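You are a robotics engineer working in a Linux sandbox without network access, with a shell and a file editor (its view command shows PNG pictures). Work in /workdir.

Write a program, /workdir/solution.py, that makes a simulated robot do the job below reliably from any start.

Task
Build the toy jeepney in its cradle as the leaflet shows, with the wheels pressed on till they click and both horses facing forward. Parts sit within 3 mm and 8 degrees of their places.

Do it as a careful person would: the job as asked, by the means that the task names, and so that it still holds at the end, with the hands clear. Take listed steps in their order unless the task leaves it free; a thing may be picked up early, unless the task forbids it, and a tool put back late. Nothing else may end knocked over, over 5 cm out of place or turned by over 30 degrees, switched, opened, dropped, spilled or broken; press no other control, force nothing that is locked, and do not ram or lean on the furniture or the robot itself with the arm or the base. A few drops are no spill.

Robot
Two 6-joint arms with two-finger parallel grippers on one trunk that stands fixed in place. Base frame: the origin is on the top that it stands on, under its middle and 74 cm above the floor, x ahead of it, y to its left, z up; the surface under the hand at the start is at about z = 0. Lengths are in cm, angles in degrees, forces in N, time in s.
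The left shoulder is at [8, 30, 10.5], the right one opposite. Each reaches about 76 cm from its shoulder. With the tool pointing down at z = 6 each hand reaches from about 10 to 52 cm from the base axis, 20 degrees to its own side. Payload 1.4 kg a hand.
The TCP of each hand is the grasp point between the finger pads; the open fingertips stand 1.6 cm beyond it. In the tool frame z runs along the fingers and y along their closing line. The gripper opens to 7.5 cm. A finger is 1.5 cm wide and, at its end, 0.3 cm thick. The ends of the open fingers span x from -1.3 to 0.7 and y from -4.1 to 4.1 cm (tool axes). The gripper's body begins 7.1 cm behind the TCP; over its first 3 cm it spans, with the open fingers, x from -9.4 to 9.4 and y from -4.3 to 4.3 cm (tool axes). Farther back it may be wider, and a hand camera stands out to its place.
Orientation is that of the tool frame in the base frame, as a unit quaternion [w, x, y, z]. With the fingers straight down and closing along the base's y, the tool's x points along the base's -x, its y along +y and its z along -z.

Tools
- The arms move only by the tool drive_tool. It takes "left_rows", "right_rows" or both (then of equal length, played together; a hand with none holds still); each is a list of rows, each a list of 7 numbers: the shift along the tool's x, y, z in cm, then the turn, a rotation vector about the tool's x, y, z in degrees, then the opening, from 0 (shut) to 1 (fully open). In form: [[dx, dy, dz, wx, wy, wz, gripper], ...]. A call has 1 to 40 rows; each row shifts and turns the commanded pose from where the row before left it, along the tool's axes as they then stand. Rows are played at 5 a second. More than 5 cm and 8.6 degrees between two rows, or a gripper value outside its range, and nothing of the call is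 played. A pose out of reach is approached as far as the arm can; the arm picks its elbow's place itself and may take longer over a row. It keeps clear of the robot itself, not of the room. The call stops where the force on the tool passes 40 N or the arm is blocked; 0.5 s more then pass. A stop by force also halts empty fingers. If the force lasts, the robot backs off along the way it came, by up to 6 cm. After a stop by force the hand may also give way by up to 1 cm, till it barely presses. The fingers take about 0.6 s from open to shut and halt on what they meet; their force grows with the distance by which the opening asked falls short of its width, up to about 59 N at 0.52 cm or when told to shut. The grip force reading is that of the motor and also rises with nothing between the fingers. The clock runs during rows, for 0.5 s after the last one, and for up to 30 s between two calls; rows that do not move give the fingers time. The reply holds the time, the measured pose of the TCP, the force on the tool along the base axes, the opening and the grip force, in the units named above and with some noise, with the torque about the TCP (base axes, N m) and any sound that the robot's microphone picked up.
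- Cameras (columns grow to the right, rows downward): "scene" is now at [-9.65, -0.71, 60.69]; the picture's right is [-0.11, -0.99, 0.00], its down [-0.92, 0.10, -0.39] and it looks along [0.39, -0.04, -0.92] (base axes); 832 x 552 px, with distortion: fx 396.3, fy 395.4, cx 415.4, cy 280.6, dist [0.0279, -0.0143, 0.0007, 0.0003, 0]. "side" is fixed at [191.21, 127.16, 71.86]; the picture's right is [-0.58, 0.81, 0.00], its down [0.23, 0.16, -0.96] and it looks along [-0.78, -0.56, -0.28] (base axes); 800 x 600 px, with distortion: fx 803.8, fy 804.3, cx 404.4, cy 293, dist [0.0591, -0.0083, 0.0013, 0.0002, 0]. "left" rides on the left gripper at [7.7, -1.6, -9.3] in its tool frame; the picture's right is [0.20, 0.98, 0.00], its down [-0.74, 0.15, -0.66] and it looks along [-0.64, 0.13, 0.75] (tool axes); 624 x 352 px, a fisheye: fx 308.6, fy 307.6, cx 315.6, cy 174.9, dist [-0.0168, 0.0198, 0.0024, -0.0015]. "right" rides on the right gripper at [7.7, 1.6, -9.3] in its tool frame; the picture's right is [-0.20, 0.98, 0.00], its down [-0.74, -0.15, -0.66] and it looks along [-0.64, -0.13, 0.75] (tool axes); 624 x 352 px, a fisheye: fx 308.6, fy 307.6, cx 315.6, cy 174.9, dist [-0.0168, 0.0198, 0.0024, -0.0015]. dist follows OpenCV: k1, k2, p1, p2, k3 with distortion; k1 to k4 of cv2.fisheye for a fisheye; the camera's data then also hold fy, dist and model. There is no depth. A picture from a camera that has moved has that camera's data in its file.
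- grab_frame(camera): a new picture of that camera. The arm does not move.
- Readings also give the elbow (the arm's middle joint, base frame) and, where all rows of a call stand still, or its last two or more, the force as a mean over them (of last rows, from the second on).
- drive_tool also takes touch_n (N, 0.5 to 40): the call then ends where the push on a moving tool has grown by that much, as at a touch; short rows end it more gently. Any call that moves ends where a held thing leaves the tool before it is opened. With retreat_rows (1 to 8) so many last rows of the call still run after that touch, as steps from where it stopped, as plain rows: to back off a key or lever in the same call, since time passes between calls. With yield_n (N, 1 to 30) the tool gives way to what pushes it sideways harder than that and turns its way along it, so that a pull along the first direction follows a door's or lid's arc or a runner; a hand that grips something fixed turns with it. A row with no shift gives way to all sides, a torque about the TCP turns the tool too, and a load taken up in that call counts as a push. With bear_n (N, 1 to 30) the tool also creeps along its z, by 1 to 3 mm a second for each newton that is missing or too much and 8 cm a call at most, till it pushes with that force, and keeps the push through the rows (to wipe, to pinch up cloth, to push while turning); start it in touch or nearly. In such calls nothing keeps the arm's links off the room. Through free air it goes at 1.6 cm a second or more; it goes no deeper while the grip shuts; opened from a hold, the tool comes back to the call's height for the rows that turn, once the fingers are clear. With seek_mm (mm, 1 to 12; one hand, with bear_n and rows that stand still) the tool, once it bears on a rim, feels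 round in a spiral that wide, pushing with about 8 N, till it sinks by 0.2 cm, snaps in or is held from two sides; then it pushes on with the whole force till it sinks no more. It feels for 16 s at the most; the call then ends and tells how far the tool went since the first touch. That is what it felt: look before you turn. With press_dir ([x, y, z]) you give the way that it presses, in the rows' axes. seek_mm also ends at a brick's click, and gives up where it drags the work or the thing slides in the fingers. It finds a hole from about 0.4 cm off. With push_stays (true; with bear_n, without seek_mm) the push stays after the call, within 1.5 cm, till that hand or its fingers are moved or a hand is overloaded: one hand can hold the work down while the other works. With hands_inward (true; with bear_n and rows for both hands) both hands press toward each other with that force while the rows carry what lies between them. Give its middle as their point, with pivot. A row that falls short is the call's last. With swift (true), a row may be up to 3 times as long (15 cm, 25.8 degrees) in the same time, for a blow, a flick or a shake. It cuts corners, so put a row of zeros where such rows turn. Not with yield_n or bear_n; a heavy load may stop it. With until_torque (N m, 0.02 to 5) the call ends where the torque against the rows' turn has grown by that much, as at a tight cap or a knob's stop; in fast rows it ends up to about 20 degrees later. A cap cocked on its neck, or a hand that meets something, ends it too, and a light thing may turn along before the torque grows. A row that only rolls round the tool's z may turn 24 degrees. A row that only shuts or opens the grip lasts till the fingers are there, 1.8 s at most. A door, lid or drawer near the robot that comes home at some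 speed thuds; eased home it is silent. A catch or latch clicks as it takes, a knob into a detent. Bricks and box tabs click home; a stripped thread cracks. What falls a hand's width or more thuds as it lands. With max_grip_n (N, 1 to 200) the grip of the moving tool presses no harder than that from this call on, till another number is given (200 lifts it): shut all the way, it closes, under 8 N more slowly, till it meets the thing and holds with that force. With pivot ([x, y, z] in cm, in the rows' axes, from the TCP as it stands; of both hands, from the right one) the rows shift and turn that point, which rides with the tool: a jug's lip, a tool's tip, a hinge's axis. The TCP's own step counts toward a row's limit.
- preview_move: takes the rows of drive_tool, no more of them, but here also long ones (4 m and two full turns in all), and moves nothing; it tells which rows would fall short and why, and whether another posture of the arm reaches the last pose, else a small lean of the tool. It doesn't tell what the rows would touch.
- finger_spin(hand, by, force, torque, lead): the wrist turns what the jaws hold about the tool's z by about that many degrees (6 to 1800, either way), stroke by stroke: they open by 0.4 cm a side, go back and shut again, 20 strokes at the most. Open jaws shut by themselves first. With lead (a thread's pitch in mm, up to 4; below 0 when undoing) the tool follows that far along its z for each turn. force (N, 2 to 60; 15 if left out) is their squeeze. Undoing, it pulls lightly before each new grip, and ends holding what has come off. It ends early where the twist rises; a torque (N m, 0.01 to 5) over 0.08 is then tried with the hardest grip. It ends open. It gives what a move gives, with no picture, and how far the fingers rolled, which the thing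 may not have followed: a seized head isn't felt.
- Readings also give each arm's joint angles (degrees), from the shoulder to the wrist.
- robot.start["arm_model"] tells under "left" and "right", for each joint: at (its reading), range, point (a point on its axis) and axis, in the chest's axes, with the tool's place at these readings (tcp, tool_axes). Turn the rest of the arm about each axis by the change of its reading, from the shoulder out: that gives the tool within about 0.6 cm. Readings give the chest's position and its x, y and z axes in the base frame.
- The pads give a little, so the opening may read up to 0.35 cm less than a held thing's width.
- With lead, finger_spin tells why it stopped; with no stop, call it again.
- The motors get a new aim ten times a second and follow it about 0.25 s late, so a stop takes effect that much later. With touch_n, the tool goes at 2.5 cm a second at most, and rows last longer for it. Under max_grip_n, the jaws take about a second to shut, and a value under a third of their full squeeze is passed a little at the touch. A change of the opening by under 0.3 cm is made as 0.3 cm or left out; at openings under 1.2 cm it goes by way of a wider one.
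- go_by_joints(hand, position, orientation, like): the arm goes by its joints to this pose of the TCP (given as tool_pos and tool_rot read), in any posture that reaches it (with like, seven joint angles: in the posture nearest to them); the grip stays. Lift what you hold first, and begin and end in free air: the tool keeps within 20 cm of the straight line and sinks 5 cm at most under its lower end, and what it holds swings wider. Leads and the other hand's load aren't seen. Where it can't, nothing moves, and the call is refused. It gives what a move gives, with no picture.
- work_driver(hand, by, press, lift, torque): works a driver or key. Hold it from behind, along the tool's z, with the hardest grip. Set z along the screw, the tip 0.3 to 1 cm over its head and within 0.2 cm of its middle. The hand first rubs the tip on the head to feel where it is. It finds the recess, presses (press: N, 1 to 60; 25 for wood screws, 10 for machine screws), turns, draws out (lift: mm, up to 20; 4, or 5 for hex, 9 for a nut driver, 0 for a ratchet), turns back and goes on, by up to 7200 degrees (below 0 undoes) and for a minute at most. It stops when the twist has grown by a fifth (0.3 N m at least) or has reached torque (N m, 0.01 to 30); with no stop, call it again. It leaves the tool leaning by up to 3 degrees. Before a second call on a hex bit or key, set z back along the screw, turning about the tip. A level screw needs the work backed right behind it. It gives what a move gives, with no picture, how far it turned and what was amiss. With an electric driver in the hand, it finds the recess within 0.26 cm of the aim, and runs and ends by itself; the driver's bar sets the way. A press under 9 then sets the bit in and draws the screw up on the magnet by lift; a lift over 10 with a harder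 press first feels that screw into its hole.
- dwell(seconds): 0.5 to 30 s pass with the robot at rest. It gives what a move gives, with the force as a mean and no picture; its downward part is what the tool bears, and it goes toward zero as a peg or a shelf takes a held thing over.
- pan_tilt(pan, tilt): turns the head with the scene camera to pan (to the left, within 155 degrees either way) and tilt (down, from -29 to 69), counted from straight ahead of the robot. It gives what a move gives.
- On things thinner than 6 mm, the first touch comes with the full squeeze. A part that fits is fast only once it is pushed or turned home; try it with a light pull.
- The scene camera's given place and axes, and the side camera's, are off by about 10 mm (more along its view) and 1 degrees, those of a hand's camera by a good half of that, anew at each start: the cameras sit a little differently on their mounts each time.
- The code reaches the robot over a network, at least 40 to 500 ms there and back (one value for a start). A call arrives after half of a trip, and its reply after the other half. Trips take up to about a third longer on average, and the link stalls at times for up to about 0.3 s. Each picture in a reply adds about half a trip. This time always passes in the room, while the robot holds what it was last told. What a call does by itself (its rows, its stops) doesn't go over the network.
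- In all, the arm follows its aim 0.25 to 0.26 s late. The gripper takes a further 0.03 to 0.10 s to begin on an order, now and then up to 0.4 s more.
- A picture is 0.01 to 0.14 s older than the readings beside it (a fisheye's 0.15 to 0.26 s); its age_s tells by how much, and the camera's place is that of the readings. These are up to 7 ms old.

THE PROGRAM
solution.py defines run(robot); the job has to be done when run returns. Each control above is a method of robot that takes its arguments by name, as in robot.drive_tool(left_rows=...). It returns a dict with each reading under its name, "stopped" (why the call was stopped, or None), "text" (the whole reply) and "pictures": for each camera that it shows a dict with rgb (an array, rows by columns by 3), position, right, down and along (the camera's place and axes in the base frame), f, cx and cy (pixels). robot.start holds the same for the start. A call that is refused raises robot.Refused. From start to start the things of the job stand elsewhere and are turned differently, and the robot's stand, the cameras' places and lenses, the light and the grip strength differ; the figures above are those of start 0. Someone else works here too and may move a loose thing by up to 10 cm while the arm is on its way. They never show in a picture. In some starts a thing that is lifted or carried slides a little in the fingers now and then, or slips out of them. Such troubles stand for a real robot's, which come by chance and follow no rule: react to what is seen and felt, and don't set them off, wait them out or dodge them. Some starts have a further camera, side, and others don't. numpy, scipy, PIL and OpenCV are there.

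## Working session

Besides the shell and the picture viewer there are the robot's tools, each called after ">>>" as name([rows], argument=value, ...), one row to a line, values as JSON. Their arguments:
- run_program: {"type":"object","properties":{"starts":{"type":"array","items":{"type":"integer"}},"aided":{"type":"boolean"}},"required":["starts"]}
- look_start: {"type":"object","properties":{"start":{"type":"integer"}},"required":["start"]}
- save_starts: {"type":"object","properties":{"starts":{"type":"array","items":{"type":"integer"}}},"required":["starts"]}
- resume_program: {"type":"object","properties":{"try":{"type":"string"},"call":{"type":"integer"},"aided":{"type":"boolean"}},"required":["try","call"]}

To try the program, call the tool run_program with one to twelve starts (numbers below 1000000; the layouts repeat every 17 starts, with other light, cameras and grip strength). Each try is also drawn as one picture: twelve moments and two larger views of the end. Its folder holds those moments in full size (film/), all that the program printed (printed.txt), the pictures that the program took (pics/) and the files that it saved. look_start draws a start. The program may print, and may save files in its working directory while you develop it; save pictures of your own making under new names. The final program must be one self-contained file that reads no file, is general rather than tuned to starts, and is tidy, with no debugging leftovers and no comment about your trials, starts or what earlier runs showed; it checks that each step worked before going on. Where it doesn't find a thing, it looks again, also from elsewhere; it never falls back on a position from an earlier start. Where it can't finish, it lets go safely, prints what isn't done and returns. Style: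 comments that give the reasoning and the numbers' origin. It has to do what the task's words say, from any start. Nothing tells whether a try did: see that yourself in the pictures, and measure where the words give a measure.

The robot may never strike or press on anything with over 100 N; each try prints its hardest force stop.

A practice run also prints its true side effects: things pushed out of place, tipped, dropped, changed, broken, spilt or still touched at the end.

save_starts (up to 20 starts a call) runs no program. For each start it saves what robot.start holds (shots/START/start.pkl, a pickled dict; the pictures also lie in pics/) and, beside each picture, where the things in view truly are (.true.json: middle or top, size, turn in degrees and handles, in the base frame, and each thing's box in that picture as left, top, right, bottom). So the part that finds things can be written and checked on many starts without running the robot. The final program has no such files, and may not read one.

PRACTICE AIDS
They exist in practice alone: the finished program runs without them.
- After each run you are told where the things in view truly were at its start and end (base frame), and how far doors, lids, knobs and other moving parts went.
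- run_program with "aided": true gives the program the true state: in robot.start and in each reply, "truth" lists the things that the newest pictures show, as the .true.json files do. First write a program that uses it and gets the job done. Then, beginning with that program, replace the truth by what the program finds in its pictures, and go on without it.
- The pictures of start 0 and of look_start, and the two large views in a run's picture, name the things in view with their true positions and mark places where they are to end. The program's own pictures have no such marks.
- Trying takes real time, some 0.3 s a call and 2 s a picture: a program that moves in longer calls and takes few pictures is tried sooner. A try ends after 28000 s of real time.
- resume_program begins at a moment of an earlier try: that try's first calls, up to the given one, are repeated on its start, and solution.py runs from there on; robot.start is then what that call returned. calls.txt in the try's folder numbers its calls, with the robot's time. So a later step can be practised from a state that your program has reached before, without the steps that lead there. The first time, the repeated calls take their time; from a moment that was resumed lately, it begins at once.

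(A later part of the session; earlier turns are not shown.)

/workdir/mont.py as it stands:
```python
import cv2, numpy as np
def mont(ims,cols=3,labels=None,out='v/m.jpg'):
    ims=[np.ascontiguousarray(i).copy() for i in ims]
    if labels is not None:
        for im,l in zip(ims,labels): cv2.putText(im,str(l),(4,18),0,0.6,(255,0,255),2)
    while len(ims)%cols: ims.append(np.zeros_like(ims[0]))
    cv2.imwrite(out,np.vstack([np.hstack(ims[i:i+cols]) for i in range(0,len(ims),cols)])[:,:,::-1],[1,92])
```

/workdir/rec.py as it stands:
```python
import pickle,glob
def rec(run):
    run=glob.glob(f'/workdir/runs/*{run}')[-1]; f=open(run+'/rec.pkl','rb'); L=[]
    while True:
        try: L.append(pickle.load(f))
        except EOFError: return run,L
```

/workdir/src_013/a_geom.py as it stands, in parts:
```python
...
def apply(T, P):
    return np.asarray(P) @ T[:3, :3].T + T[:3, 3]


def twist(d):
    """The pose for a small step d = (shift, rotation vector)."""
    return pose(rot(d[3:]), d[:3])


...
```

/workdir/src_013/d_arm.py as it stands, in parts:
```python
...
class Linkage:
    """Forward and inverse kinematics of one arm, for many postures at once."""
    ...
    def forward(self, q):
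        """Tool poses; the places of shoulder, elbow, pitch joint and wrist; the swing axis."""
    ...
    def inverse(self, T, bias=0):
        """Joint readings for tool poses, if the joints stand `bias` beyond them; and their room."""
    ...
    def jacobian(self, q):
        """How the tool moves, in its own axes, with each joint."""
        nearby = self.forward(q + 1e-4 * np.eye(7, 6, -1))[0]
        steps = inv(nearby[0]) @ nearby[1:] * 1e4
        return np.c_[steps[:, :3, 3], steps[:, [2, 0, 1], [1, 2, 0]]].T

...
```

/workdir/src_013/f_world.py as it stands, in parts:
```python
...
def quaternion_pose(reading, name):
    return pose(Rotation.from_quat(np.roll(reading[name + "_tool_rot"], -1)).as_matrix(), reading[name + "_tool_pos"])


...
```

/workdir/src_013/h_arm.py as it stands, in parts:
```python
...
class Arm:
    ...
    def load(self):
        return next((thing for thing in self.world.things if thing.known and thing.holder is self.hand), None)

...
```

```bash
cd /workdir; cat hops.py ins.py; python hops.py 013; sed -n '/^ *55 .*MOVE/,/^ *100 /p' runs/013_start36/log.txt | cut -c1-230 | grep -v "   fit" | head -90
```

```text
import sys,glob,collections,numpy as np
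from scipy.spatial.transform import Rotation as Ro
out=collections.defaultdict(list)
for d in sorted(sum((glob.glob(f'/workdir/runs/{a}*') for a in sys.argv[1:]),[])):
    kind=None; s=d.split('start')[1]
    for l in open(d+'/log.txt'):
        w=l.split()
        if kind and ('CHECKPOINT' in w or 'END' in w or 'SETBACK' in w or 'MOVE' in w):
            if cnt: out[kind].append((e,f"{s}:{cnt}{'F'*('SETBACK' in w)}"))
            kind=None
        if 'MOVE' in w: kind=w[4]; cnt=0; e=-(Ro.from_rotvec(np.radians([float(x) for x in w[13:16]])).apply([-.6,0,.79]))[2]
        elif kind and 'hover' in w: cnt+=1
for k,v in out.items():
    g=collections.defaultdict(list)
    for e,x in sorted(v): g[round(e,1)].append(x)
    print(k,' | '.join(f'e{e} '+' '.join(x) for e,x in g.items()))
# summary of insertion attempts: ins.py RUNPREFIX [kinds]
import sys,glob,re
for d in sorted(glob.glob(f'/workdir/runs/{sys.argv[1]}*')):
    kind=None; last=''; out=[]
    for l in open(d+'/log.txt'):
        w=l.split()
        if 'MOVE' in w: kind=w[4]; show=len(sys.argv)<3 or kind in sys.argv[2:]; cnt=0; show and out.append(f"\n {w[0]} {kind} {w[5][0]} c{w[7]} skew {' '.join(w[-5:-2])} to {w[-1]}:")
        elif kind and show:
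            if 'look' in w and 'err' in w: last=' '.join(w[w.index('err')+1:][:3]); tr=' '.join(w[w.index('true')+1:][:3])
            if 'hover' in w:
                cnt+=1
                if cnt<=5: out.append(f"\n     {w[0]} hover[{' '.join(w[4:7])}] err[{last}]")
            elif 'seated' in w and cnt<=5: out.append(f" ->[{' '.join(w[4:7])}]")
            elif 'press' in w and cnt<=5: out.append(f" p{w[4]}:{w[5]}")
            elif 'LEFT' in w: out.append(f"\n     LEFT after {cnt} true {tr} err {last}")
            elif 'SETBACK' in w: out.append('\n     SETBACK '+' '.join(w[4:]))
    if out: print(d[-11:],''.join(out))
wheel e0.4 36:2 35:2 | e0.6 35:1 | e0.7 38:4 42:1 35:1 50:2F 43:1 42:8F 42:1 36:1 50:7 | e0.8 36:8F 36:1 38:1 42:1 43:1 43:1 47:1 50:1 54:1 50:8F 35:1 35:1 35:1 35:1 36:1 36:1 36:1 38:1 38:1 39:1 39:1 39:1 39:8F 41:1 41:1 41:2 41:2 42:1 42:1 43:1 43:1 47:1 47:1 47:1 48:1 48:1 48:1 48:1 50:1 50:3 39:1
bench e0.4 48:1 | e0.5 38:2 42:1 50:5 36:1 42:1 | e0.7 36:1 43:1 48:1 50:5 35:1 38:1 39:1 39:1 43:1 | e0.8 35:1 41:1 41:1
windscreen e0.4 54:8F 54:7 54:8F 54:8F 54:8F 54:8F 54:8F 38:1 54:8F 54:8F | e0.5 48:1 39:1 43:1 | e0.8 35:1 41:1 | e0.9 50:6 42:1 50:8F | e1.0 36:1
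bonnet e0.0 50:1 | e0.2 43:1 | e0.4 38:2 42:2 | e0.5 36:1 39:2 | e0.7 41:1 | e0.8 35:1 48:1
panel e0.5 36:1 36:1F 38:1 38:2 38:2F 39:1 39:2 42:1 42:1 43:1 48:1 50:1 | e0.7 36:3 35:1 35:1 41:1 41:1 41:1F 43:1 | e0.8 36:8F 48:1
roof e0.4 42:1 | e0.5 38:1 39:1 41:1 43:1 48:1 | e0.8 35:2 48:1F
sign e0.5 39:1 42:1 39:1F 43:8F 48:1 | e0.6 43:1 | e0.7 48:1 41:1 35:1 | e0.8 41:1 | e0.9 38:1 38:1 39:1 43:1
horse e0.4 38:5 43:2 | e0.5 39:1 48:1 48:8 | e0.7 35:1 35:1 38:4 39:2 41:1 41:1 42:4 43:1
  55  134.8  10.0m MOVE wheel left cost 3.2 grip -0.00 0.05 0.90 | -127.3 127.3 -0.0 skew 0 0 0 to chassis
  56  139.7  10.2m l rows 9  lag 0.14 -0.17 0.09 | -0.2 -0.1 -0.2 F -8 -0 -2 w 5.53  
  57  139.7  10.3m   look hand 0.80/0.2/839, left board 0.74/1.0/993, wheel 0.92/2.7/413, bench 0.51/0.9/280, bench 1.01/0.5/285, sign 1.04/1.1/42 || true -4.2 16.7 3.0 yaw 0 err -0.09 -0.02 0.02
  57  139.7  10.3m    SETBACK out of reach
  57  139.7  10.7m MOVE wheel left cost 9.4 grip 0.19 -0.39 0.70 | -111.1 119.3 46.0 skew 0 0 0 to left board
  58  167.2  11.8m l rows 11  lag -0.24 0.13 -0.20 | 0.2 -0.5 -0.5 F 7 -3 2 w 5.53  
  59  167.2  11.9m   look hand 0.72/0.2/866, left board 0.48/2.4/1045, wheel 0.75/0.7/403, bench 0.57/0.7/181, bench 1.03/0.9/288, sign 0.97/0.9/153 || true -4.2 16.7 3.0 yaw 0 err -0.08 -0.02 0.01
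  60  170.2  12.1m l rows 4  lag -0.38 0.14 -0.21 | -0.0 -0.4 -0.0 F 6 -3 1 w 5.53  
  61  170.2  12.1m   look hand 0.72/0.3/869, left board 0.49/2.7/1024, wheel 0.85/0.9/419, bench 0.46/0.9/173, bench 1.02/1.3/244, sign 0.90/1.2/193, wheel! 0.33/0.2/42 || true -4.2 16.7 3.0 yaw 0 err -0.08 -0.02 0.01
  62  173.6  12.2m l rows 5  lag -0.03 0.04 0.14 | -0.3 -0.2 0.5 F -2 -1 1 w 5.53  
  63  175.0  12.3m l rows 2  lag -0.01 0.02 0.08 | -0.1 -0.1 0.2 F 2 -2 3 w 4.21  
  63  175.0  12.3m   gripped 4.21 of 4.36 off -0.41 0.15 -0.29 | 0.1 -0.3 -0.2
  64  176.9  12.5m l rows 5  lag -0.21 0.11 -0.22 | 0.0 -0.2 0.1 F -1 -0 -1 w 4.21  
  65  176.9  12.6m   look hand 0.68/0.5/607, wheel 0.62/0.5/605, left board 0.42/1.2/1057, bench 0.48/0.7/99, bench 1.00/1.4/192, sign 0.93/0.9/147 || true -4.3 16.7 4.1 yaw 2 err -0.07 -0.06 0.02
  66  180.3  12.9m l rows 5  lag -0.24 0.04 -0.18 | 0.4 -0.1 0.0 F 6 -1 0 w 4.21  
  67  180.3  13.0m   look hand 0.66/0.4/615, wheel 0.86/0.3/606, left board 0.56/1.3/722 || true -12.8 16.4 5.4 yaw 184 err -0.10 -0.09 0.01
  68  183.1  13.2m l rows 4  lag -0.13 -0.13 0.10 | 0.2 -0.1 0.1 F 2 -1 2 w 4.21  
  69  183.1  13.3m   look hand 0.67/0.4/622, wheel 0.76/0.1/588, left board 0.52/2.6/818, bench 0.94/0.9/93 || true -12.9 16.6 4.4 yaw 183 err -0.08 -0.10 0.09
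  70  185.8  13.4m l rows 2  lag -0.17 -0.08 0.10 | -0.1 -0.1 0.1 F -1 0 1 w 4.21  
  70  185.8  13.4m   hover 0.31 -0.03 1.03 | -0.1 -0.2 -0.1 in hand 0.46 -0.01 1.16 | 111.0 -119.5 -46.1
  71  187.6  13.5m l rows 5  lag -0.05 -0.04 0.16 | -0.1 0.0 0.0 F 2 -1 8 w 4.21  
  71  187.6  13.5m   seated 0.15 0.09 0.44 | 0.1 -0.0 -0.1 in hand 0.46 -0.01 1.16 | 111.0 -119.5 -46.1
  72  189.1  13.7m l rows 3  lag 0.13 -0.05 0.32 | -0.1 0.2 -0.2 F -5 -1 9 w 4.21  
  72  189.1  13.7m   seated 0.09 0.08 0.35 | 0.1 0.1 -0.2 in hand 0.46 -0.01 1.16 | 111.0 -119.5 -46.1
  73  190.5  13.8m l rows 3  lag -0.14 -0.11 -0.16 | 0.0 0.0 -0.3 F -3 -0 -2 w 4.21  
  74  191.8  14.0m l rows 2  lag -0.21 -0.09 -0.16 | 0.1 -0.2 -0.3 F -2 0 -2 w 4.21  
  75  191.8  14.1m   look hand 0.68/0.4/621, wheel 0.59/0.2/584, left board 0.54/1.0/825, bench 0.94/0.4/110 || true -12.9 16.6 4.0 yaw 182 err -0.09 -0.14 0.08
  76  194.6  14.2m l rows 2  lag -0.21 -0.13 -0.19 | 0.2 -0.4 0.0 F 3 -0 -1 w 4.21  
  76  194.6  14.2m   hover 0.24 0.01 1.06 | -0.1 -0.1 0.4 in hand 0.46 -0.01 1.16 | 110.8 -119.4 -46.2
  77  196.4  14.4m l rows 5  lag -0.25 -0.04 -0.02 | 0.0 -0.2 0.1 F 3 -0 1 w 4.21  
  77  196.4  14.4m   seated 0.21 -0.11 0.44 | 0.2 -0.2 -0.1 in hand 0.46 -0.01 1.16 | 110.8 -119.4 -46.2
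  78  197.9  14.5m l rows 3  lag -0.19 -0.01 0.16 | -0.1 -0.1 0.3 F -2 -1 4 w 4.21  
  78  197.9  14.5m   seated 0.11 -0.03 0.31 | 0.1 -0.2 0.1 in hand 0.46 -0.01 1.16 | 110.8 -119.4 -46.2
  79  199.4  14.6m l rows 3  lag -0.19 -0.03 0.14 | 0.0 -0.4 0.2 F -5 0 2 w 4.21  
  79  199.4  14.6m   seated -0.02 0.01 -0.01 | -0.3 0.1 0.1 in hand 0.46 -0.01 1.16 | 110.8 -119.4 -46.2
  79  199.4  14.6m   seated -0.02 0.01 -0.01 | -0.3 0.1 0.1 in hand 0.46 -0.01 1.16 | 110.8 -119.4 -46.2
  80  202.3  14.8m l rows 8  lag -0.16 0.04 -0.18 | 0.0 -0.3 -0.4 F -2 1 -3 w 5.02  
  81  202.3  14.9m   look hand 0.64/0.4/783, left board 0.62/0.6/918, wheel 0.80/0.4/392, bench 0.93/0.6/57 || true -12.9 16.6 3.0 yaw 180 err -0.07 -0.04 0.05
  81  202.3  14.9m   LEFT wheel 0.03 -0.00 0.04 | -0.3 -0.0 -0.0
  81  202.3  14.9m    corners 0.05 0.05 0.05 0.04 0.04 0.04 0.04 0.04 0.04 0.05 0.05 0.05 0.04 0.04 0.04 0.04 0.04 0.04 0.04 0.04 0.04 0.04 0.04 0.04 0.12 0.11 0.09 0.09 0.10 0.11 0.12 0.11 0.09 0.09 0.10 0.11 0.12 0.11 0.09 0.09 
  81  202.3  14.9m MOVE wheel left cost 4.9 grip 0.23 0.40 0.87 | 119.3 -119.3 -15.7 skew 0 0 0 to chassis
  82  206.3  15.1m l rows 7  lag -0.17 -0.08 -0.06 | 0.1 0.2 0.2 F -7 -2 -2 w 5.53  
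  83  206.3  15.1m   look hand 0.84/0.3/863, left board 0.71/0.8/989, wheel 0.85/1.6/347 || true -12.9 16.6 3.0 yaw 180 err -0.06 0.01 0.01
  84  208.9  15.2m l rows 4  lag -0.27 -0.08 -0.03 | 0.4 0.2 0.2 F 1 -1 2 w 5.53  
  85  208.9  15.4m   look hand 0.82/0.2/882, left board 0.74/1.8/1014, wheel 0.90/0.6/419 || true -12.9 16.6 3.0 yaw 180 err -0.06 0.01 0.01
  86  211.7  15.4m l rows 5  lag -0.02 -0.00 -0.02 | 0.1 0.3 0.3 F 0 -1 1 w 5.53  
  87  213.2  15.6m l rows 2  lag -0.08 0.02 -0.02 | 0.2 0.2 0.1 F 4 1 2 w 4.21  
  87  213.2  15.6m   gripped 4.21 of 4.36 off -0.20 -0.09 -0.02 | 0.2 0.0 0.1
  88  215.0  15.7m l rows 5  lag -0.12 0.08 -0.30 | 0.1 0.0 -0.1 F 0 0 -2 w 4.21  
  89  215.0  15.8m   look hand 0.79/0.5/580, wheel 0.86/0.7/518, left board 0.74/1.5/916 || true -12.7 16.6 4.1 yaw 179 err -0.10 -0.06 0.10
  90  219.1  16.1m l rows 9  lag -0.34 0.06 0.01 | 0.1 0.1 -0.3 F 4 -1 1 w 4.21  
  91  219.1  16.2m   look hand 0.82/0.5/637, wheel 0.83/0.5/443, chassis 0.74/1.6/961, left board 0.77/1.5/589, bench 0.74/0.3/46, bench 0.86/0.7/195, sign 0.71/0.7/231, wheel 0.84/0.8/57 || true 7.0 6.7 3.5 yaw 183 err -0.07 0.05
  92  221.7  16.4m l rows 3  lag -0.19 -0.11 0.08 | 0.5 0.1 -0.3 F 2 0 0 w 4.21  
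  93  221.7  16.5m   look hand 0.83/0.4/638, wheel 0.81/0.2/376, chassis 0.74/1.9/1041, left board 0.70/1.9/523, bench 0.77/0.5/34, bench 0.86/3.3/189, sign 0.74/0.5/234, wheel 0.83/0.8/57 || true 7.0 6.5 3.1 yaw 182 err -0.06 0.1
  94  224.3  16.7m l rows 2  lag -0.06 -0.07 -0.00 | 0.3 0.2 -0.1 F 4 -1 1 w 4.21  
  95  225.6  16.8m l rows 2  lag -0.16 -0.21 -0.27 | 0.4 0.1 0.1 F 7 -1 -0 w 4.21  
  96  226.8  16.9m l rows 2  lag 0.01 0.01 0.02 | 0.1 0.2 0.1 F -10 2 -1 w 4.21  
  96  226.8  16.9m   hover 0.29 1.52 0.21 | 0.1 -0.3 -0.0 in hand 0.65 -0.00 0.94 | -119.0 118.8 14.7
  97  228.9  17.1m l rows 6  lag 0.17 -0.08 -0.26 | -0.1 0.4 -0.3 F 8 -0 -0 w 4.21  
  97  228.9  17.1m   seated -0.15 0.76 -0.26 | -0.0 -0.2 -0.4 in hand 0.65 -0.00 0.94 | -119.0 118.8 14.7
  98  230.4  17.2m l rows 3  lag 1.20 0.22 -0.18 | -0.5 3.1 -0.3 F -2 5 -2 w 4.21  
  98  230.4  17.2m    press 10 0.54 0.21 -0.10 -0.20 -0.19 0.18 0.08
  99  231.6  17.3m l rows 2  lag 0.17 -0.00 -0.06 | 0.1 0.3 0.1 F 2 1 -2 w 4.21  
 100  233.1  17.5m l rows 3  lag 0.04 0.01 0.09 | -0.0 0.4 0.2 F -4 -0 -0 w 4.21  
```

```bash
cd /workdir; cat > seg.sh <<'E'
# seg.sh RUN from to : condensed log
awk -v a=$2 -v b=$3 '$1+0>=a && $1+0<=b' $(ls -d runs/*$1)/log.txt | grep -v -E "   fit|corners" | sed -E 's/ +/ /g; s/ [0-9.]+ [0-9.]+m / /; s/in hand.*//; s/stops so far.*//; s/ w [0-9.]+//; s/look (.*)\|\|/look/' | cut -c1-${4:-130}
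E
bash seg.sh 013_start36 96 158
```

```text
 96 l rows 2 lag 0.01 0.01 0.02 | 0.1 0.2 0.1 F -10 2 -1 
 96 hover 0.29 1.52 0.21 | 0.1 -0.3 -0.0 
 97 l rows 6 lag 0.17 -0.08 -0.26 | -0.1 0.4 -0.3 F 8 -0 -0 
 97 seated -0.15 0.76 -0.26 | -0.0 -0.2 -0.4 
 98 l rows 3 lag 1.20 0.22 -0.18 | -0.5 3.1 -0.3 F -2 5 -2 
 98 press 10 0.54 0.21 -0.10 -0.20 -0.19 0.18 0.08
 99 l rows 2 lag 0.17 -0.00 -0.06 | 0.1 0.3 0.1 F 2 1 -2 
 100 l rows 3 lag 0.04 0.01 0.09 | -0.0 0.4 0.2 F -4 -0 -0 
 101 l rows 2 lag 0.06 0.03 0.10 | 0.0 0.5 0.2 F -0 -0 1 
 102 look true 7.0 6.6 3.0 yaw 183 err 0.01 -0.01 0.02
 103 l rows 2 lag 0.03 -0.05 0.08 | 0.2 0.3 0.2 F -6 2 -2 
 103 hover -0.11 1.33 0.01 | -0.1 0.1 0.1 
 104 l rows 5 lag 0.15 -0.29 -0.26 | 0.5 0.3 -0.1 F 8 -0 -0 
 104 seated -0.33 0.73 -0.25 | -0.1 0.3 -0.3 
 105 l rows 3 lag 1.19 -0.10 -0.33 | -0.1 3.1 -0.2 F 10 1 0 
 105 press 10 0.63 0.11 -0.02 -0.04 0.19 -0.16 0.13
 106 l rows 2 lag 0.14 -0.07 -0.19 | 0.2 0.5 0.0 F 2 1 -0 
 107 l rows 3 lag -0.08 -0.05 0.00 | 0.1 0.4 0.1 F -7 0 -1 
 108 l rows 3 lag -0.06 -0.03 0.10 | 0.2 0.6 0.2 F 3 -1 1 
 109 look true 7.0 6.5 3.3 yaw 182 err 0.06 -0.01 0.01
 110 l rows 2 lag -0.12 -0.05 0.09 | 0.3 0.3 0.0 F 2 -1 1 
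 110 hover 0.03 1.29 0.22 | -0.3 0.1 -0.1 
 111 l rows 5 lag 0.02 -0.25 -0.14 | 0.6 -0.0 -0.4 F 8 -1 -1 
 111 seated -0.19 0.74 0.04 | -0.4 0.2 -0.3 
 112 l rows 3 lag 1.20 -0.02 -0.18 | -0.1 3.0 -0.2 F -3 5 -4 
 112 press 10 0.61 0.14 -0.04 -0.07 0.12 0.02 -0.15
 113 l rows 2 lag 0.18 -0.11 -0.15 | -0.0 0.4 -0.0 F 7 -1 0 
 114 l rows 3 lag 0.06 -0.08 0.06 | -0.2 0.4 0.2 F -7 1 -1 
 115 l rows 2 lag 0.09 -0.09 0.11 | -0.2 0.5 0.1 F -7 2 -1 
 116 look true 7.0 6.6 2.8 yaw 182 err 0.05 -0.07 0.08
 117 l rows 2 lag 0.12 -0.12 0.15 | -0.2 0.5 0.2 F -7 0 -1 
 117 hover -0.13 1.38 -0.14 | 0.0 0.0 0.1 
 118 l rows 5 lag 0.25 -0.31 -0.18 | 0.3 0.3 0.1 F -0 1 -2 
 118 seated -0.37 0.73 -0.47 | -0.2 0.5 -0.0 
 119 l rows 5 lag 2.42 -0.01 -0.38 | -0.1 6.1 -0.2 F -2 9 -2 
 119 press 10 0.40 0.35 0.06 -0.07 -0.61 0.05 0.35
 120 l rows 6 lag 4.90 0.40 -1.02 | -1.0 12.6 -0.8 F 1 16 -2 
 120 press 16 0.04 0.70 -0.03 0.10 -0.34 0.28 0.33
 121 l rows 5 lag 7.04 0.80 -1.83 | -2.3 18.3 -1.6 F 20 18 2 
 121 press 22 -0.30 1.04 -0.09 0.13 0.14 0.32 0.17
 122 l rows 2 lag 7.36 0.96 -2.05 | -2.7 18.9 -1.6 F 9 22 -3 
 122 press 28 -0.35 1.10 -0.10 0.14 0.14 0.29 -0.08
 123 l rows 6 lag 9.84 1.41 -3.34 | -3.8 26.1 -3.0 F 22 26 -1 
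 123 press 34 -0.77 1.53 -0.21 0.15 -0.29 0.17 0.34
 124 l rows 8 lag 1.23 -0.09 -0.06 | 0.5 3.1 0.3 F 1 5 -0 
 125 l rows 3 lag 0.52 -0.10 -0.04 | 0.5 1.6 0.2 F 6 0 5 
 126 l rows 3 lag 0.10 0.08 -0.00 | 0.2 0.7 0.4 F -8 1 -2 
 127 look true 7.0 6.1 3.1 yaw 167 err 0.06 0.02 0.02
 128 l rows 2 lag -0.16 -0.20 -0.17 | 0.1 -0.2 0.1 F 8 -1 -1 
 129 l rows 2 lag -0.08 0.06 0.08 | -0.4 -0.3 -0.2 F -8 2 -0 
 130 l rows 2 lag -0.20 -0.20 -0.15 | 0.2 -0.6 -0.3 F 6 -2 0 
 130 hover -0.55 1.24 -0.06 | -0.3 0.5 -0.0 
 131 l rows 5 lag 0.01 -0.20 -0.19 | 0.6 -0.5 -0.1 F 6 -0 0 
 131 seated -0.23 0.81 0.05 | 0.1 0.4 0.2 
 132 l rows 4 lag 1.55 0.09 -0.36 | -0.5 3.6 -0.0 F 10 2 0 
 132 press 10 0.61 0.20 -0.01 -0.01 0.41 -0.07 0.11
 133 l rows 2 lag 0.18 -0.10 -0.11 | -0.0 0.7 0.0 F 6 0 1 
 134 l rows 3 lag -0.06 -0.06 -0.01 | -0.1 0.3 0.1 F -8 1 -1 
 135 l rows 2 lag -0.05 -0.05 0.02 | -0.1 0.3 0.3 F -7 1 -2 
 136 look true 7.3 6.4 3.0 yaw 175 err -0.02 0.00 0.10
 137 l rows 2 lag -0.16 -0.16 -0.13 | 0.5 -0.5 -0.1 F 7 -1 0 
 138 l rows 2 lag -0.16 -0.16 -0.23 | 0.4 -0.3 -0.2 F 8 -1 0 
 139 l rows 2 lag -0.13 -0.05 -0.13 | 0.3 -0.1 -0.1 F -3 2 -0 
 139 hover 0.31 1.39 -0.00 | 0.3 -0.1 0.0 
 140 l rows 5 lag 0.03 -0.05 -0.21 | 0.3 0.5 -0.1 F 7 -0 1 
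 140 seated 0.16 0.78 -0.17 | 0.5 0.0 -0.2 
 141 l rows 4 lag 1.28 0.21 -0.21 | -0.1 3.6 -0.0 F -4 5 -3 
 141 press 10 0.61 0.16 -0.05 -0.18 -0.15 0.09 0.15
 142 l rows 2 lag 0.14 0.03 -0.08 | 0.1 0.5 -0.1 F -5 3 -1 
 143 l rows 3 lag -0.04 -0.02 0.01 | 0.2 0.4 0.2 F -6 1 -1 
 144 l rows 2 lag 0.02 0.03 -0.16 | 0.2 0.4 0.1 F -2 0 -2 
 145 look true 7.2 6.6 3.2 yaw 179 err -0.02 -0.06 0.06
 146 l rows 2 lag -0.05 0.03 -0.27 | 0.2 -0.0 0.0 F 8 -2 0 
 147 l rows 2 lag -0.05 -0.01 -0.16 | 0.2 -0.4 0.0 F 8 -2 -0 
 148 l rows 2 lag -0.09 -0.03 -0.16 | 0.3 -0.4 -0.1 F 6 -1 0 
 148 hover 0.12 1.32 0.43 | -0.0 0.1 -0.1 
 149 l rows 5 lag 0.03 -0.13 -0.19 | 0.3 0.1 -0.2 F 7 -0 -0 
 149 seated 0.05 0.73 0.42 | 0.4 0.0 -0.3 
 150 l rows 4 lag 1.30 0.10 -0.39 | -0.4 3.3 0.0 F 9 2 2 
 150 press 10 0.61 0.13 -0.02 0.03 0.21 0.08 -0.02
 151 l rows 2 lag 0.12 -0.08 -0.15 | 0.3 0.5 0.0 F 4 0 0 
 152 l rows 3 lag -0.01 0.05 -0.03 | -0.1 0.5 0.3 F -7 0 -1 
 153 l rows 3 lag 0.02 0.00 -0.10 | -0.0 0.3 0.2 F -7 0 -1 
 154 look true 7.1 6.5 2.5 yaw 180 err 0.02 -0.01 0.03
 154 hover -0.21 1.40 -0.42 | -0.4 0.1 0.0 
 155 l rows 6 lag 0.13 -0.18 -0.25 | 0.2 0.1 -0.4 F 7 -1 -0 
 155 seated -0.40 0.73 -0.48 | -0.4 0.3 -0.5 
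 156 l rows 4 lag 1.47 0.12 -0.30 | -0.2 3.5 0.1 F 5 5 0 
 156 press 10 0.56 0.16 -0.07 -0.13 -0.17 0.04 -0.21
 157 l rows 2 lag 0.21 -0.08 -0.03 | 0.1 0.4 0.1 F -9 3 -1 
 158 l rows 3 lag -0.02 0.01 0.06 | -0.0 0.1 0.3 F -7 1 -1 
 158 SETBACK the wheel does not go into its place
 158 MOVE wheel left cost 6.3 grip 0.23 0.52 0.89 | 120.4 -122.0 -20.7 skew 120 -122 -21 to left board
```

```bash
cd /workdir; export OMP_NUM_THREADS=1; cat src/d_arm.py | head -80; cat > t47.py <<'E'
from load import *
from rec import rec
out=[]
for d in sorted(glob.glob('runs/01[23]_start*')):
    run,L=rec(d.split('/')[1]); st=L[0][2]; links=Links(st['arm_model']['left']); cmd=quaternion_pose(st,'left'); qr=links.inverse(cmd)[0][0]
    for n,(k,a,r) in enumerate(L):
        if k!='drive_tool' or 'left_rows' not in a: continue
        P=[cmd]
        for row in a['left_rows']: P.append(P[-1]@twist(np.r_[row[:3],np.array(row[3:6])*DEG]))
        Q=links.inverse(np.array(P))[0]; rd=quaternion_pose(r,'left'); q=links.inverse(rd)[0][0]
        out.append(dict(run=d[5:],n=n,Q=Q,q0=qr,q=q,F=np.array(r['left_ft_force']),M=np.array(r['left_torque']),w=r['left_width'],stop=bool(r['stopped']),clock=r['clock'],J=links.jacobian(q),R=rd[:3,:3]))
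        cmd=rd if r['stopped'] else P[-1]; qr=q
pickle.dump(out,open('fr.pkl','wb')); print(len(out))
E
python t47.py
```

```text
# ----------------------------------------------------------------------------------------------
# Kinematics. Joints here are (slew, shoulder, elbow, pitch, swing, roll), alike for both arms,
# with swing 0 for a straight wrist. The lengths are those of robot.start["arm_model"].
# ----------------------------------------------------------------------------------------------
SHOULDER, UPPER_ARM, WRIST = (2.0, 10.5), 26.4, 7.4
FOREARM, FOREARM_RISE = np.hypot(24.5, 6.0), np.arctan2(6.0, 24.5)
WRIST_IN_TOOL = np.array([-4.41, 0, -16.63])
LEVEL_TOOL = np.array([[0.0, 0, 1], [0, 1, 0], [-1, 0, 0]])


def turns(axis, angles):
    R = np.zeros((len(angles), 3, 3))
    i, j = (axis + 1) % 3, (axis + 2) % 3
    R[:, axis, axis] = 1
    R[:, i, i] = R[:, j, j] = np.cos(angles)
    R[:, j, i], R[:, i, j] = np.sin(angles), -np.sin(angles)
    return R


class Linkage:
    """Forward and inverse kinematics of one arm, for many postures at once."""

    def __init__(self, model):
        used = [0, 1, 3, 4, 5, 6]
        self.foot = np.r_[model["point"][0][:2], 0.0]
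        spans = np.array(model["range"])[used] - np.array([0, 0, 0, 0, 90, 0])[:, None]
        spans[0] *= model["axis"][0][2]
        self.low, self.high = np.sort(spans * DEG, axis=1).T

    def forward(self, q):
        """Tool poses; the places of shoulder, elbow, pitch joint and wrist; the swing axis."""
        q = np.atleast_2d(q)
        slew = turns(2, q[:, 0])
        forearm, pitch = q[:, 1] + q[:, 2] - np.pi / 2 - FOREARM_RISE, q[:, 1:4].sum(1) - np.pi / 2
        joints = [self.foot + slew @ np.array([SHOULDER[0], 0, SHOULDER[1]])]
        for length, dip in ((UPPER_ARM, q[:, 1] - np.pi / 2), (FOREARM, forearm), (WRIST, pitch)):
            link = slew @ turns(1, dip)
            joints.append(joints[-1] + length * link[:, :, 0])
        T = np.tile(np.eye(4), (len(q), 1, 1))
        T[:, :3, :3] = link @ turns(2, q[:, 4]) @ turns(0, q[:, 5]) @ LEVEL_TOOL
        T[:, :3, 3] = joints[-1] - T[:, :3, :3] @ WRIST_IN_TOOL
        return T, np.stack(joints, 1), link[:, :, 2]

    def inverse(self, T, bias=0):
        """Joint readings for tool poses, if the joints stand `bias` beyond them; and their room."""
        T = np.reshape(T, (-1, 4, 4))
        w = T[:, :3, 3] + T[:, :3, :3] @ WRIST_IN_TOOL - self.foot
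        middle = (self.low[0] + self.high[0]) / 2
        slew = (np.arctan2(w[:, 1], w[:, 0]) - middle + np.pi) % (2 * np.pi) + middle - np.pi
        R = turns(2, -slew) @ T[:, :3, :3] @ LEVEL_TOOL.T
        pitch, swing = np.arctan2(-R[:, 2, 0], R[:, 0, 0]), np.arcsin(np.clip(R[:, 1, 0], -1, 1))
        roll = np.arctan2(-R[:, 1, 2], R[:, 1, 1])
        out = np.hypot(w[:, 0], w[:, 1]) - WRIST * np.cos(pitch) - SHOULDER[0]
        up = w[:, 2] + WRIST * np.sin(pitch) - SHOULDER[1]
        cos_bend = (out ** 2 + up ** 2 - UPPER_ARM ** 2 - FOREARM ** 2) / (2 * UPPER_ARM * FOREARM)
        bend = np.arccos(np.clip(cos_bend, -1, 1))
        shoulder = np.arctan2(out, up) - np.arctan2(FOREARM * np.sin(bend), UPPER_ARM + FOREARM * np.cos(bend))
        elbow = bend + FOREARM_RISE
        q = np.c_[slew, shoulder, elbow, pitch + np.pi / 2 - shoulder - elbow, swing, roll]
        return q - bias, np.where(np.abs(cos_bend) < 1, self.room(q - bias), -1)

    def jacobian(self, q):
        """How the tool moves, in its own axes, with each joint."""
        nearby = self.forward(q + 1e-4 * np.eye(7, 6, -1))[0]
        steps = inv(nearby[0]) @ nearby[1:] * 1e4
        return np.c_[steps[:, :3, 3], steps[:, [2, 0, 1], [1, 2, 0]]].T

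    def room(self, q):
        """Distance (rad) from the limits. A straight elbow counts as one, and so does a wrist within
        7 cm of the slew axis, where small steps of the tool ask for great ones of that joint."""
        forearm, pitch = q[:, 1] + q[:, 2] - FOREARM_RISE, q[:, 1:4].sum(1)
        out = SHOULDER[0] + UPPER_ARM * np.sin(q[:, 1]) + FOREARM * np.sin(forearm) + WRIST * np.sin(pitch)
        return np.c_[q - self.low, self.high - q, (q[:, 2] - FOREARM_RISE) / 3, (out - 7) / 15].min(1)Traceback (most recent call last):
  File "/workdir/t47.py", line 5, in <module>
    run,L=rec(d.split('/')[1]); st=L[0][2]; links=Links(st['arm_model']['left']); cmd=quaternion_pose(st,'left'); qr=links.inverse(cmd)[0][0]
                                                  ^^^^^
NameError: name 'Links' is not defined. Did you mean: 'Lens'?
```

```bash
cd /workdir; export OMP_NUM_THREADS=1; sed -i 's/Links(/Linkage(/' t47.py; python t47.py; cat > t48.py <<'E'
from load import *
D=pickle.load(open('fr.pkl','rb'))
import sys
for d in D:
    if d['run']==sys.argv[1] and int(sys.argv[2])<=d['n']<=int(sys.argv[3]):
        tau=d['J'].T@np.r_[d['R'].T@d['F'],100*d['R'].T@d['M']]/100
        f=lambda v:' '.join(f'{x:5.2f}' for x in v)
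        print(d['n'],len(d['Q'])-1,'dc',f((d['Q'][-1]-d['Q'][0])/DEG),'| dq',f((d['q']-d['q0'])/DEG),'| e',f((d['Q'][-1]-d['q'])/DEG),'| tau',f(tau))
print(d['q']/DEG)
E
python t48.py 013_start36 90 147
```

```text
5741
90 9 dc -22.51  7.68 -10.10 -11.41 -7.09 -22.76 | dq -22.71  7.32 -10.21 -11.01 -6.97 -22.78 | e  0.43  0.43 -0.67  0.30 -0.23  0.15 | tau  0.40 -0.87 -1.40 -1.05  0.06 -0.13
92 3 dc -0.11 -0.17  1.90 -1.91 -0.85 -0.29 | dq  0.09  0.11  1.24 -1.13 -0.72  0.03 | e  0.23  0.15 -0.01 -0.48 -0.36 -0.18 | tau  0.26 -0.32 -0.51 -0.37  0.14 -0.02
94 2 dc -0.15 -0.24  0.82 -0.76 -0.27 -0.32 | dq -0.06 -0.20  0.93 -1.13 -0.25 -0.48 | e  0.14  0.10 -0.11 -0.11 -0.39 -0.01 | tau  0.33 -0.61 -1.12 -0.84  0.08 -0.18
95 2 dc -0.09 -0.07 -0.08  0.35 -0.01  0.16 | dq -0.11 -0.23  0.89 -0.33 -0.08 -0.09 | e  0.16  0.26 -1.08  0.57 -0.31  0.25 | tau  0.51 -0.34 -1.57 -1.52  0.19 -0.21
96 2 dc  0.02  0.16 -0.98  0.68  0.08  0.25 | dq  0.12  0.28 -1.90  1.13  0.02  0.29 | e  0.06  0.14 -0.17  0.12 -0.25  0.21 | tau -0.43  1.15  2.79  2.43 -0.06  0.32
97 6 dc -0.86 -1.38  3.17 -1.56  0.23 -0.80 | dq -0.72 -1.30  3.69 -2.39  0.22 -0.29 | e -0.07  0.05 -0.69  0.95 -0.24 -0.30 | tau  1.15 -0.43 -1.95 -1.84  0.26 -0.27
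98 3 dc -0.42  0.04  0.13  1.75 -2.07 -0.01 | dq -0.23  0.05 -0.60  0.78 -0.01 -0.11 | e -0.26  0.05  0.04  1.92 -2.31 -0.21 | tau  1.81  1.11  1.16  0.56  0.68  0.27
99 2 dc  0.26 -0.05 -0.04 -1.92  2.31  0.21 | dq  0.06  0.21 -0.30  0.05  0.32 -0.02 | e -0.06 -0.21  0.30 -0.05 -0.32  0.02 | tau  0.83  0.53 -0.12 -0.47  0.31  0.00
100 3 dc  0.69  1.10 -1.96  0.96 -0.14  0.69 | dq  0.59  0.54 -1.27  0.63 -0.15  0.42 | e  0.04  0.35 -0.39  0.28 -0.31  0.28 | tau -0.73  0.47  1.09  0.91 -0.16  0.13
101 2 dc  0.24  0.36 -0.57  0.44 -0.27 -0.03 | dq  0.21  0.42 -0.76  0.55 -0.15 -0.01 | e  0.07  0.29 -0.20  0.17 -0.43  0.26 | tau -0.02 -0.30 -0.17 -0.02 -0.04 -0.04
103 2 dc -0.03  0.51 -0.82  0.58 -0.48  1.10 | dq  0.02  0.54 -0.77  0.71 -0.55  1.09 | e  0.03  0.26 -0.25  0.04 -0.36  0.28 | tau -0.24  1.29  1.95  1.38  0.14  0.25
104 5 dc -0.81 -1.30  2.22 -1.26  0.22 -0.74 | dq -0.68 -0.96  2.40 -1.47  0.36 -0.23 | e -0.11 -0.08 -0.44  0.25 -0.50 -0.23 | tau  1.29 -0.36 -1.91 -1.87  0.36 -0.22
105 3 dc -0.38  0.03  0.12  1.62 -1.91 -0.02 | dq -0.12 -0.45  0.72 -0.54  0.05 -0.03 | e -0.37  0.41 -1.05  2.41 -2.45 -0.22 | tau  2.27 -0.88 -2.55 -2.25  0.68 -0.23
106 2 dc  0.37 -0.41  1.05 -2.41  2.45  0.22 | dq -0.01  0.07  0.22 -0.38  0.49 -0.07 | e  0.01 -0.07 -0.22  0.38 -0.49  0.07 | tau  0.62  0.06 -0.25 -0.30  0.19 -0.01
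107 3 dc  0.62  1.00 -1.78  0.87 -0.12  0.62 | dq  0.47  0.40 -1.11  0.70 -0.20  0.41 | e  0.16  0.52 -0.89  0.56 -0.41  0.28 | tau -1.07  0.82  1.95  1.64 -0.24  0.19
108 3 dc  0.31  0.84 -2.68  1.99 -0.60 -0.02 | dq  0.27  0.83 -2.94  2.28 -0.40 -0.13 | e  0.20  0.53 -0.62  0.27 -0.62  0.38 | tau -0.07 -0.59 -0.92 -0.68 -0.07 -0.12
110 2 dc  0.04 -0.08  0.42 -0.39 -0.26  0.08 | dq  0.03  0.10  0.13 -0.06 -0.41  0.26 | e  0.20  0.35 -0.34 -0.06 -0.46  0.20 | tau -0.13 -0.81 -0.88 -0.51 -0.09 -0.12
111 5 dc -0.75 -1.46  2.56 -1.46  0.31 -0.93 | dq -0.51 -0.89  2.14 -1.15  0.11 -0.24 | e -0.04 -0.22  0.08 -0.37 -0.26 -0.50 | tau  0.88 -0.17 -1.81 -1.90  0.23 -0.22
112 3 dc -0.44  0.04  0.13  1.86 -2.19 -0.02 | dq -0.12 -0.34  0.45 -0.22 -0.06 -0.28 | e -0.37  0.15 -0.24  1.71 -2.39 -0.24 | tau  1.71  1.98  1.94  0.93  0.76  0.26
113 2 dc  0.37 -0.15  0.24 -1.71  2.39  0.24 | dq  0.12 -0.12  0.58 -0.65  0.26  0.14 | e -0.12  0.12 -0.58  0.65 -0.26 -0.14 | tau  0.85 -0.65 -1.77 -1.54  0.17 -0.22
114 3 dc  0.61  1.00 -1.79  0.88 -0.12  0.61 | dq  0.53  0.44 -1.26  0.73 -0.11  0.30 | e -0.05  0.68 -1.11  0.80 -0.27  0.17 | tau -0.67  0.77  1.87  1.61 -0.13  0.20
115 2 dc -0.07  1.02 -1.19  0.21 -0.01 -0.10 | dq -0.03  0.96 -1.18  0.22  0.01 -0.03 | e -0.08  0.74 -1.11  0.79 -0.28  0.10 | tau -0.44  0.95  2.07  1.73 -0.03  0.22
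117 2 dc -0.02  0.20 -0.12  0.09 -0.16  0.02 | dq  0.04  0.11 -0.02  0.09 -0.14 -0.01 | e -0.13  0.83 -1.20  0.79 -0.31  0.13 | tau -0.98  0.79  1.92  1.66 -0.19  0.26
118 5 dc -0.81 -1.18  2.18 -1.13  0.13 -0.73 | dq -0.67 -0.47  1.67 -0.79  0.22 -0.42 | e -0.27  0.12 -0.69  0.45 -0.40 -0.18 | tau  0.47  1.12  0.75  0.16  0.25  0.07
119 5 dc -0.85  0.08  0.25  3.57 -4.20 -0.04 | dq -0.41 -0.10 -0.09  0.68  0.38  0.03 | e -0.71  0.31 -0.35  3.34 -4.97 -0.25 | tau  3.80  1.26  1.44  0.81  1.29  0.30
120 6 dc -0.93 -0.37  1.39  2.96 -5.22 -0.43 | dq -0.32 -0.36  1.05 -0.85 -0.28 -0.37 | e -1.32  0.29 -0.00  7.14 -9.91 -0.32 | tau  7.44  0.89  0.96  0.49  2.40  0.42
121 5 dc -0.90 -0.60  1.34  2.90 -4.45 -0.43 | dq -0.28 -0.85  1.64 -1.22 -0.23 -0.48 | e -1.94  0.54 -0.30 11.26 -14.13 -0.27 | tau 11.71 -2.04 -4.33 -3.47  3.46 -0.08
122 2 dc -0.20 -0.35  0.39  0.49 -0.32 -0.25 | dq -0.06 -0.12  0.25 -0.16  0.04 -0.32 | e -2.07  0.31 -0.15 11.91 -14.49 -0.20 | tau 11.58  1.15 -0.06 -0.81  3.73  0.37
123 6 dc -1.20 -0.22  0.59  4.64 -5.33 -0.04 | dq -0.63 -0.03 -0.13  0.39  0.46 -0.16 | e -2.64  0.13  0.57 16.16 -20.28 -0.08 | tau 16.13 -0.78 -3.66 -3.58  5.01  0.11
124 8 dc  2.64 -0.13 -0.57 -16.16 20.28  0.08 | dq  0.35 -0.01 -0.42 -0.72  2.85 -0.14 | e -0.35  0.01  0.42  0.72 -2.85  0.14 | tau  2.55  0.10  0.10  0.07  0.84  0.11
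125 3 dc  0.92  1.36 -2.42  1.20 -0.17  0.91 | dq  0.63  1.31 -2.07  1.62 -1.45  0.88 | e -0.06  0.06  0.07  0.30 -1.57  0.17 | tau  1.29 -2.86 -2.84 -1.44  0.20 -0.23
126 3 dc  1.47  0.04 -1.26  1.01 -1.94  1.19 | dq  1.26  0.08 -1.32  1.25 -2.81  0.76 | e  0.15  0.02  0.13  0.06 -0.70  0.60 | tau -0.87  1.43  2.57  1.99 -0.07  0.27
128 2 dc -0.66 -2.27  3.67 -3.21  3.40 -0.66 | dq -0.52 -2.58  4.90 -3.71  2.57 -0.18 | e  0.01  0.34 -1.10  0.57  0.13  0.12 | tau  0.77 -0.21 -1.78 -1.78  0.22 -0.27
129 2 dc -0.19  0.28 -1.17  0.46  0.88 -0.49 | dq -0.14  0.43 -2.04  0.83  0.56 -0.17 | e -0.04  0.19 -0.23  0.19  0.45 -0.21 | tau -0.32  0.57  1.98  1.81 -0.07  0.34
130 2 dc -0.06 -0.18  0.92 -0.41  0.32 -0.33 | dq -0.07 -0.00  1.20 -0.26  0.36 -0.14 | e -0.03  0.02 -0.50  0.04  0.41 -0.40 | tau  0.05 -0.58 -1.64 -1.41 -0.06 -0.21
131 5 dc -0.77 -1.30  1.71 -1.10  0.15 -0.95 | dq -0.66 -0.66  0.58 -0.29  0.40 -1.04 | e -0.14 -0.62  0.63 -0.76  0.16 -0.32 | tau  0.68 -0.53 -1.45 -1.21  0.15 -0.13
132 4 dc -0.58  0.05  0.17  2.40 -2.95 -0.02 | dq -0.17 -0.71  1.29 -0.99 -0.11 -0.10 | e -0.56  0.14 -0.48  2.63 -2.67 -0.24 | tau  2.86 -0.80 -2.41 -2.11  0.81 -0.25
133 2 dc  0.56 -0.14  0.48 -2.63  2.67  0.24 | dq  0.03 -0.37  0.85 -0.89  0.59 -0.02 | e -0.03  0.37 -0.85  0.89 -0.59  0.02 | tau  1.01 -0.63 -1.58 -1.30  0.23 -0.17
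134 3 dc  0.61  0.86 -1.51  0.71 -0.14  0.59 | dq  0.49  0.65 -1.26  0.79 -0.51  0.39 | e  0.09  0.59 -1.10  0.81 -0.22  0.23 | tau -0.75  1.01  2.37  1.91 -0.13  0.30
135 2 dc  0.06  2.05 -3.89  2.19 -0.33  0.34 | dq  0.06  2.03 -3.95  2.30 -0.30  0.19 | e  0.09  0.60 -1.04  0.70 -0.26  0.38 | tau -0.64  1.14  2.19  1.71 -0.09  0.21
137 2 dc -0.55 -1.45  2.47 -2.11  1.75 -0.52 | dq -0.48 -0.48  1.12 -0.76  1.29 -0.02 | e  0.01 -0.37  0.32 -0.65  0.20 -0.13 | tau  0.92 -0.44 -1.69 -1.58  0.25 -0.26
138 2 dc -0.09 -0.96  1.33 -1.34  0.48 -0.50 | dq -0.15 -1.13  1.87 -1.94  0.63 -0.46 | e  0.07 -0.20 -0.22 -0.05  0.06 -0.16 | tau  0.84 -0.65 -1.97 -1.72  0.21 -0.21
139 2 dc  0.04  0.16 -0.52  0.58 -0.13 -0.05 | dq -0.03  0.08 -0.68  0.60  0.04 -0.24 | e  0.14 -0.12 -0.05 -0.07 -0.11  0.03 | tau  0.14  0.43  1.00  0.82  0.08  0.16
140 5 dc -0.71 -1.02  2.08 -0.90  0.02 -0.57 | dq -0.73 -1.03  2.21 -1.28  0.50 -0.56 | e  0.15 -0.11 -0.19  0.31 -0.59  0.01 | tau  1.07 -0.88 -2.03 -1.62  0.24 -0.21
141 4 dc -0.47  0.04  0.14  1.88 -2.41 -0.02 | dq -0.19 -0.06 -0.32  0.54  0.05 -0.02 | e -0.13 -0.01  0.27  1.65 -3.05  0.01 | tau  1.71  1.76  2.24  1.35  0.76  0.36
142 2 dc  0.13  0.01 -0.27 -1.65  3.05 -0.01 | dq -0.07  0.13 -0.17 -0.12  0.56  0.01 | e  0.07 -0.13  0.17  0.12 -0.56 -0.01 | tau  0.56  0.72  1.72  1.40  0.21  0.26
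143 3 dc  0.66  0.90 -1.58  0.72 -0.16  0.64 | dq  0.57  0.60 -1.17  0.78 -0.25  0.28 | e  0.16  0.17 -0.23  0.06 -0.47  0.36 | tau -0.54  1.03  2.02  1.61 -0.04  0.22
144 2 dc  0.66 -0.24 -0.16  0.51 -1.05  0.67 | dq  0.65  0.03 -0.30  0.29 -1.02  0.77 | e  0.16 -0.09 -0.09  0.28 -0.50  0.26 | tau -0.33  1.00  1.11  0.61  0.00  0.03
146 2 dc -0.15 -0.80  0.92 -0.36  0.51 -0.21 | dq -0.11 -0.43  0.58 -0.09  0.12 -0.09 | e  0.12 -0.46  0.25  0.02 -0.11  0.14 | tau  0.45 -0.77 -2.17 -1.90  0.10 -0.29
147 2 dc -0.05 -0.38  0.36 -0.27  0.40 -0.12 | dq  0.09 -0.33  0.07  0.16  0.05  0.05 | e -0.02 -0.51  0.54 -0.41  0.25 -0.03 | tau  0.47 -0.37 -1.93 -1.88  0.11 -0.36
[-46.44  21.79  95.24  25.85  -0.07  -1.18]
```

```bash
cd /workdir; export OMP_NUM_THREADS=1; cat > t49.py <<'E'
from load import *
import collections
D=pickle.load(open('fr.pkl','rb'))
st=pickle.load(open('shots/0/start.pkl','rb')); links=Linkage(st['arm_model']['left'])
contact={}
for run in {d['run'] for d in D}:
    c=set()
    for l in open(f'runs/{run}/log.txt'):
        w=l.split()
        if len(w)>3 and w[3] in('seated','press','gripped'): c.add(int(w[0]))
    contact[run]=c
S=[]
for a,b in zip(D,D[1:]):
    if a['run']!=b['run'] or a['stop'] or b['stop']: continue
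    c=contact[a['run']]
    if a['n'] in c or b['n'] in c or a['n']-1 in c: continue
    e0=(a['Q'][-1]-a['q'])/DEG; e=(b['Q'][-1]-b['q'])/DEG
    if np.abs(e0).max()>2 or np.abs(e).max()>2 or abs(a['w']-b['w'])>.1: continue
    P=lambda q:apply(links.forward(q)[0][0],PAD)
    S.append(dict(run=b['run'],e0=e0,e=e,dc=(b['Q'][-1]-b['Q'][0])/DEG,last=(b['Q'][-2]-b['Q'][-3])/DEG,n=len(b['Q'])-1,p0=P(a['Q'][-1])-P(a['q']),p=P(b['Q'][-1])-P(b['q']),dp=P(b['Q'][-1])-P(b['Q'][0]),q=b['q'],J=b['J'],R=b['R'],gap=b['n']-a['n'],dt=b['clock']-a['clock']))
pickle.dump(S,open('fr2.pkl','wb'))
G=collections.defaultdict(list)
for s in S: G[s['run']].append(s)
for r,L in G.items():
    sm=[s for s in L if np.linalg.norm(s['dp'])<.6]; md=[s for s in L if .6<=np.linalg.norm(s['dp'])<4]
    rms=lambda v:np.sqrt((np.array(v)**2).sum(1).mean()) if len(v) else 0
    print(r,len(sm),len(md),'small: lag %.2f change %.2f step %.2f'%(rms([s['p'] for s in sm]),rms([s['p']-s['p0'] for s in sm]),rms([s['dp'] for s in sm])),'medium: lag %.2f change %.2f'%(rms([s['p'] for s in md]),rms([s['p']-s['p0'] for s in md])),'mean',np.mean([s['p'] for s in L],0))
import matplotlib; matplotlib.use('Agg'); import matplotlib.pyplot as plt
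fig,A=plt.subplots(3,6,figsize=(18,9))
for j in range(6):
    dc=np.array([s['dc'][j] for s in S]); e=np.array([s['e'][j] for s in S]); e0=np.array([s['e0'][j] for s in S]); last=np.array([s['last'][j] for s in S])
    A[0,j].plot(dc+e0,dc+e0-e,'.',ms=2); A[0,j].axis([-2,2,-2,2]); A[0,j].grid(); A[0,j].set_title('dq vs needed')
    A[1,j].plot(dc,e,'.',ms=2); A[1,j].axis([-6,6,-1.5,1.5]); A[1,j].grid(); A[1,j].set_title('e vs dc')
    A[2,j].plot(e0,e,'.',ms=2); A[2,j].axis([-1.5,1.5,-1.5,1.5]); A[2,j].grid(); A[2,j].set_title('e vs e0')
plt.tight_layout(); plt.savefig('v/m.png',dpi=80)
E
python t49.py
```

```text
Traceback (most recent call last):
  File "/workdir/t49.py", line 20, in <module>
    S.append(dict(run=b['run'],e0=e0,e=e,dc=(b['Q'][-1]-b['Q'][0])/DEG,last=(b['Q'][-2]-b['Q'][-3])/DEG,n=len(b['Q'])-1,p0=P(a['Q'][-1])-P(a['q']),p=P(b['Q'][-1])-P(b['q']),dp=P(b['Q'][-1])-P(b['Q'][0]),q=b['q'],J=b['J'],R=b['R'],gap=b['n']-a['n'],dt=b['clock']-a['clock']))
                                                                                        ~~~~~~^^^^
IndexError: index -3 is out of bounds for axis 0 with size 2
```

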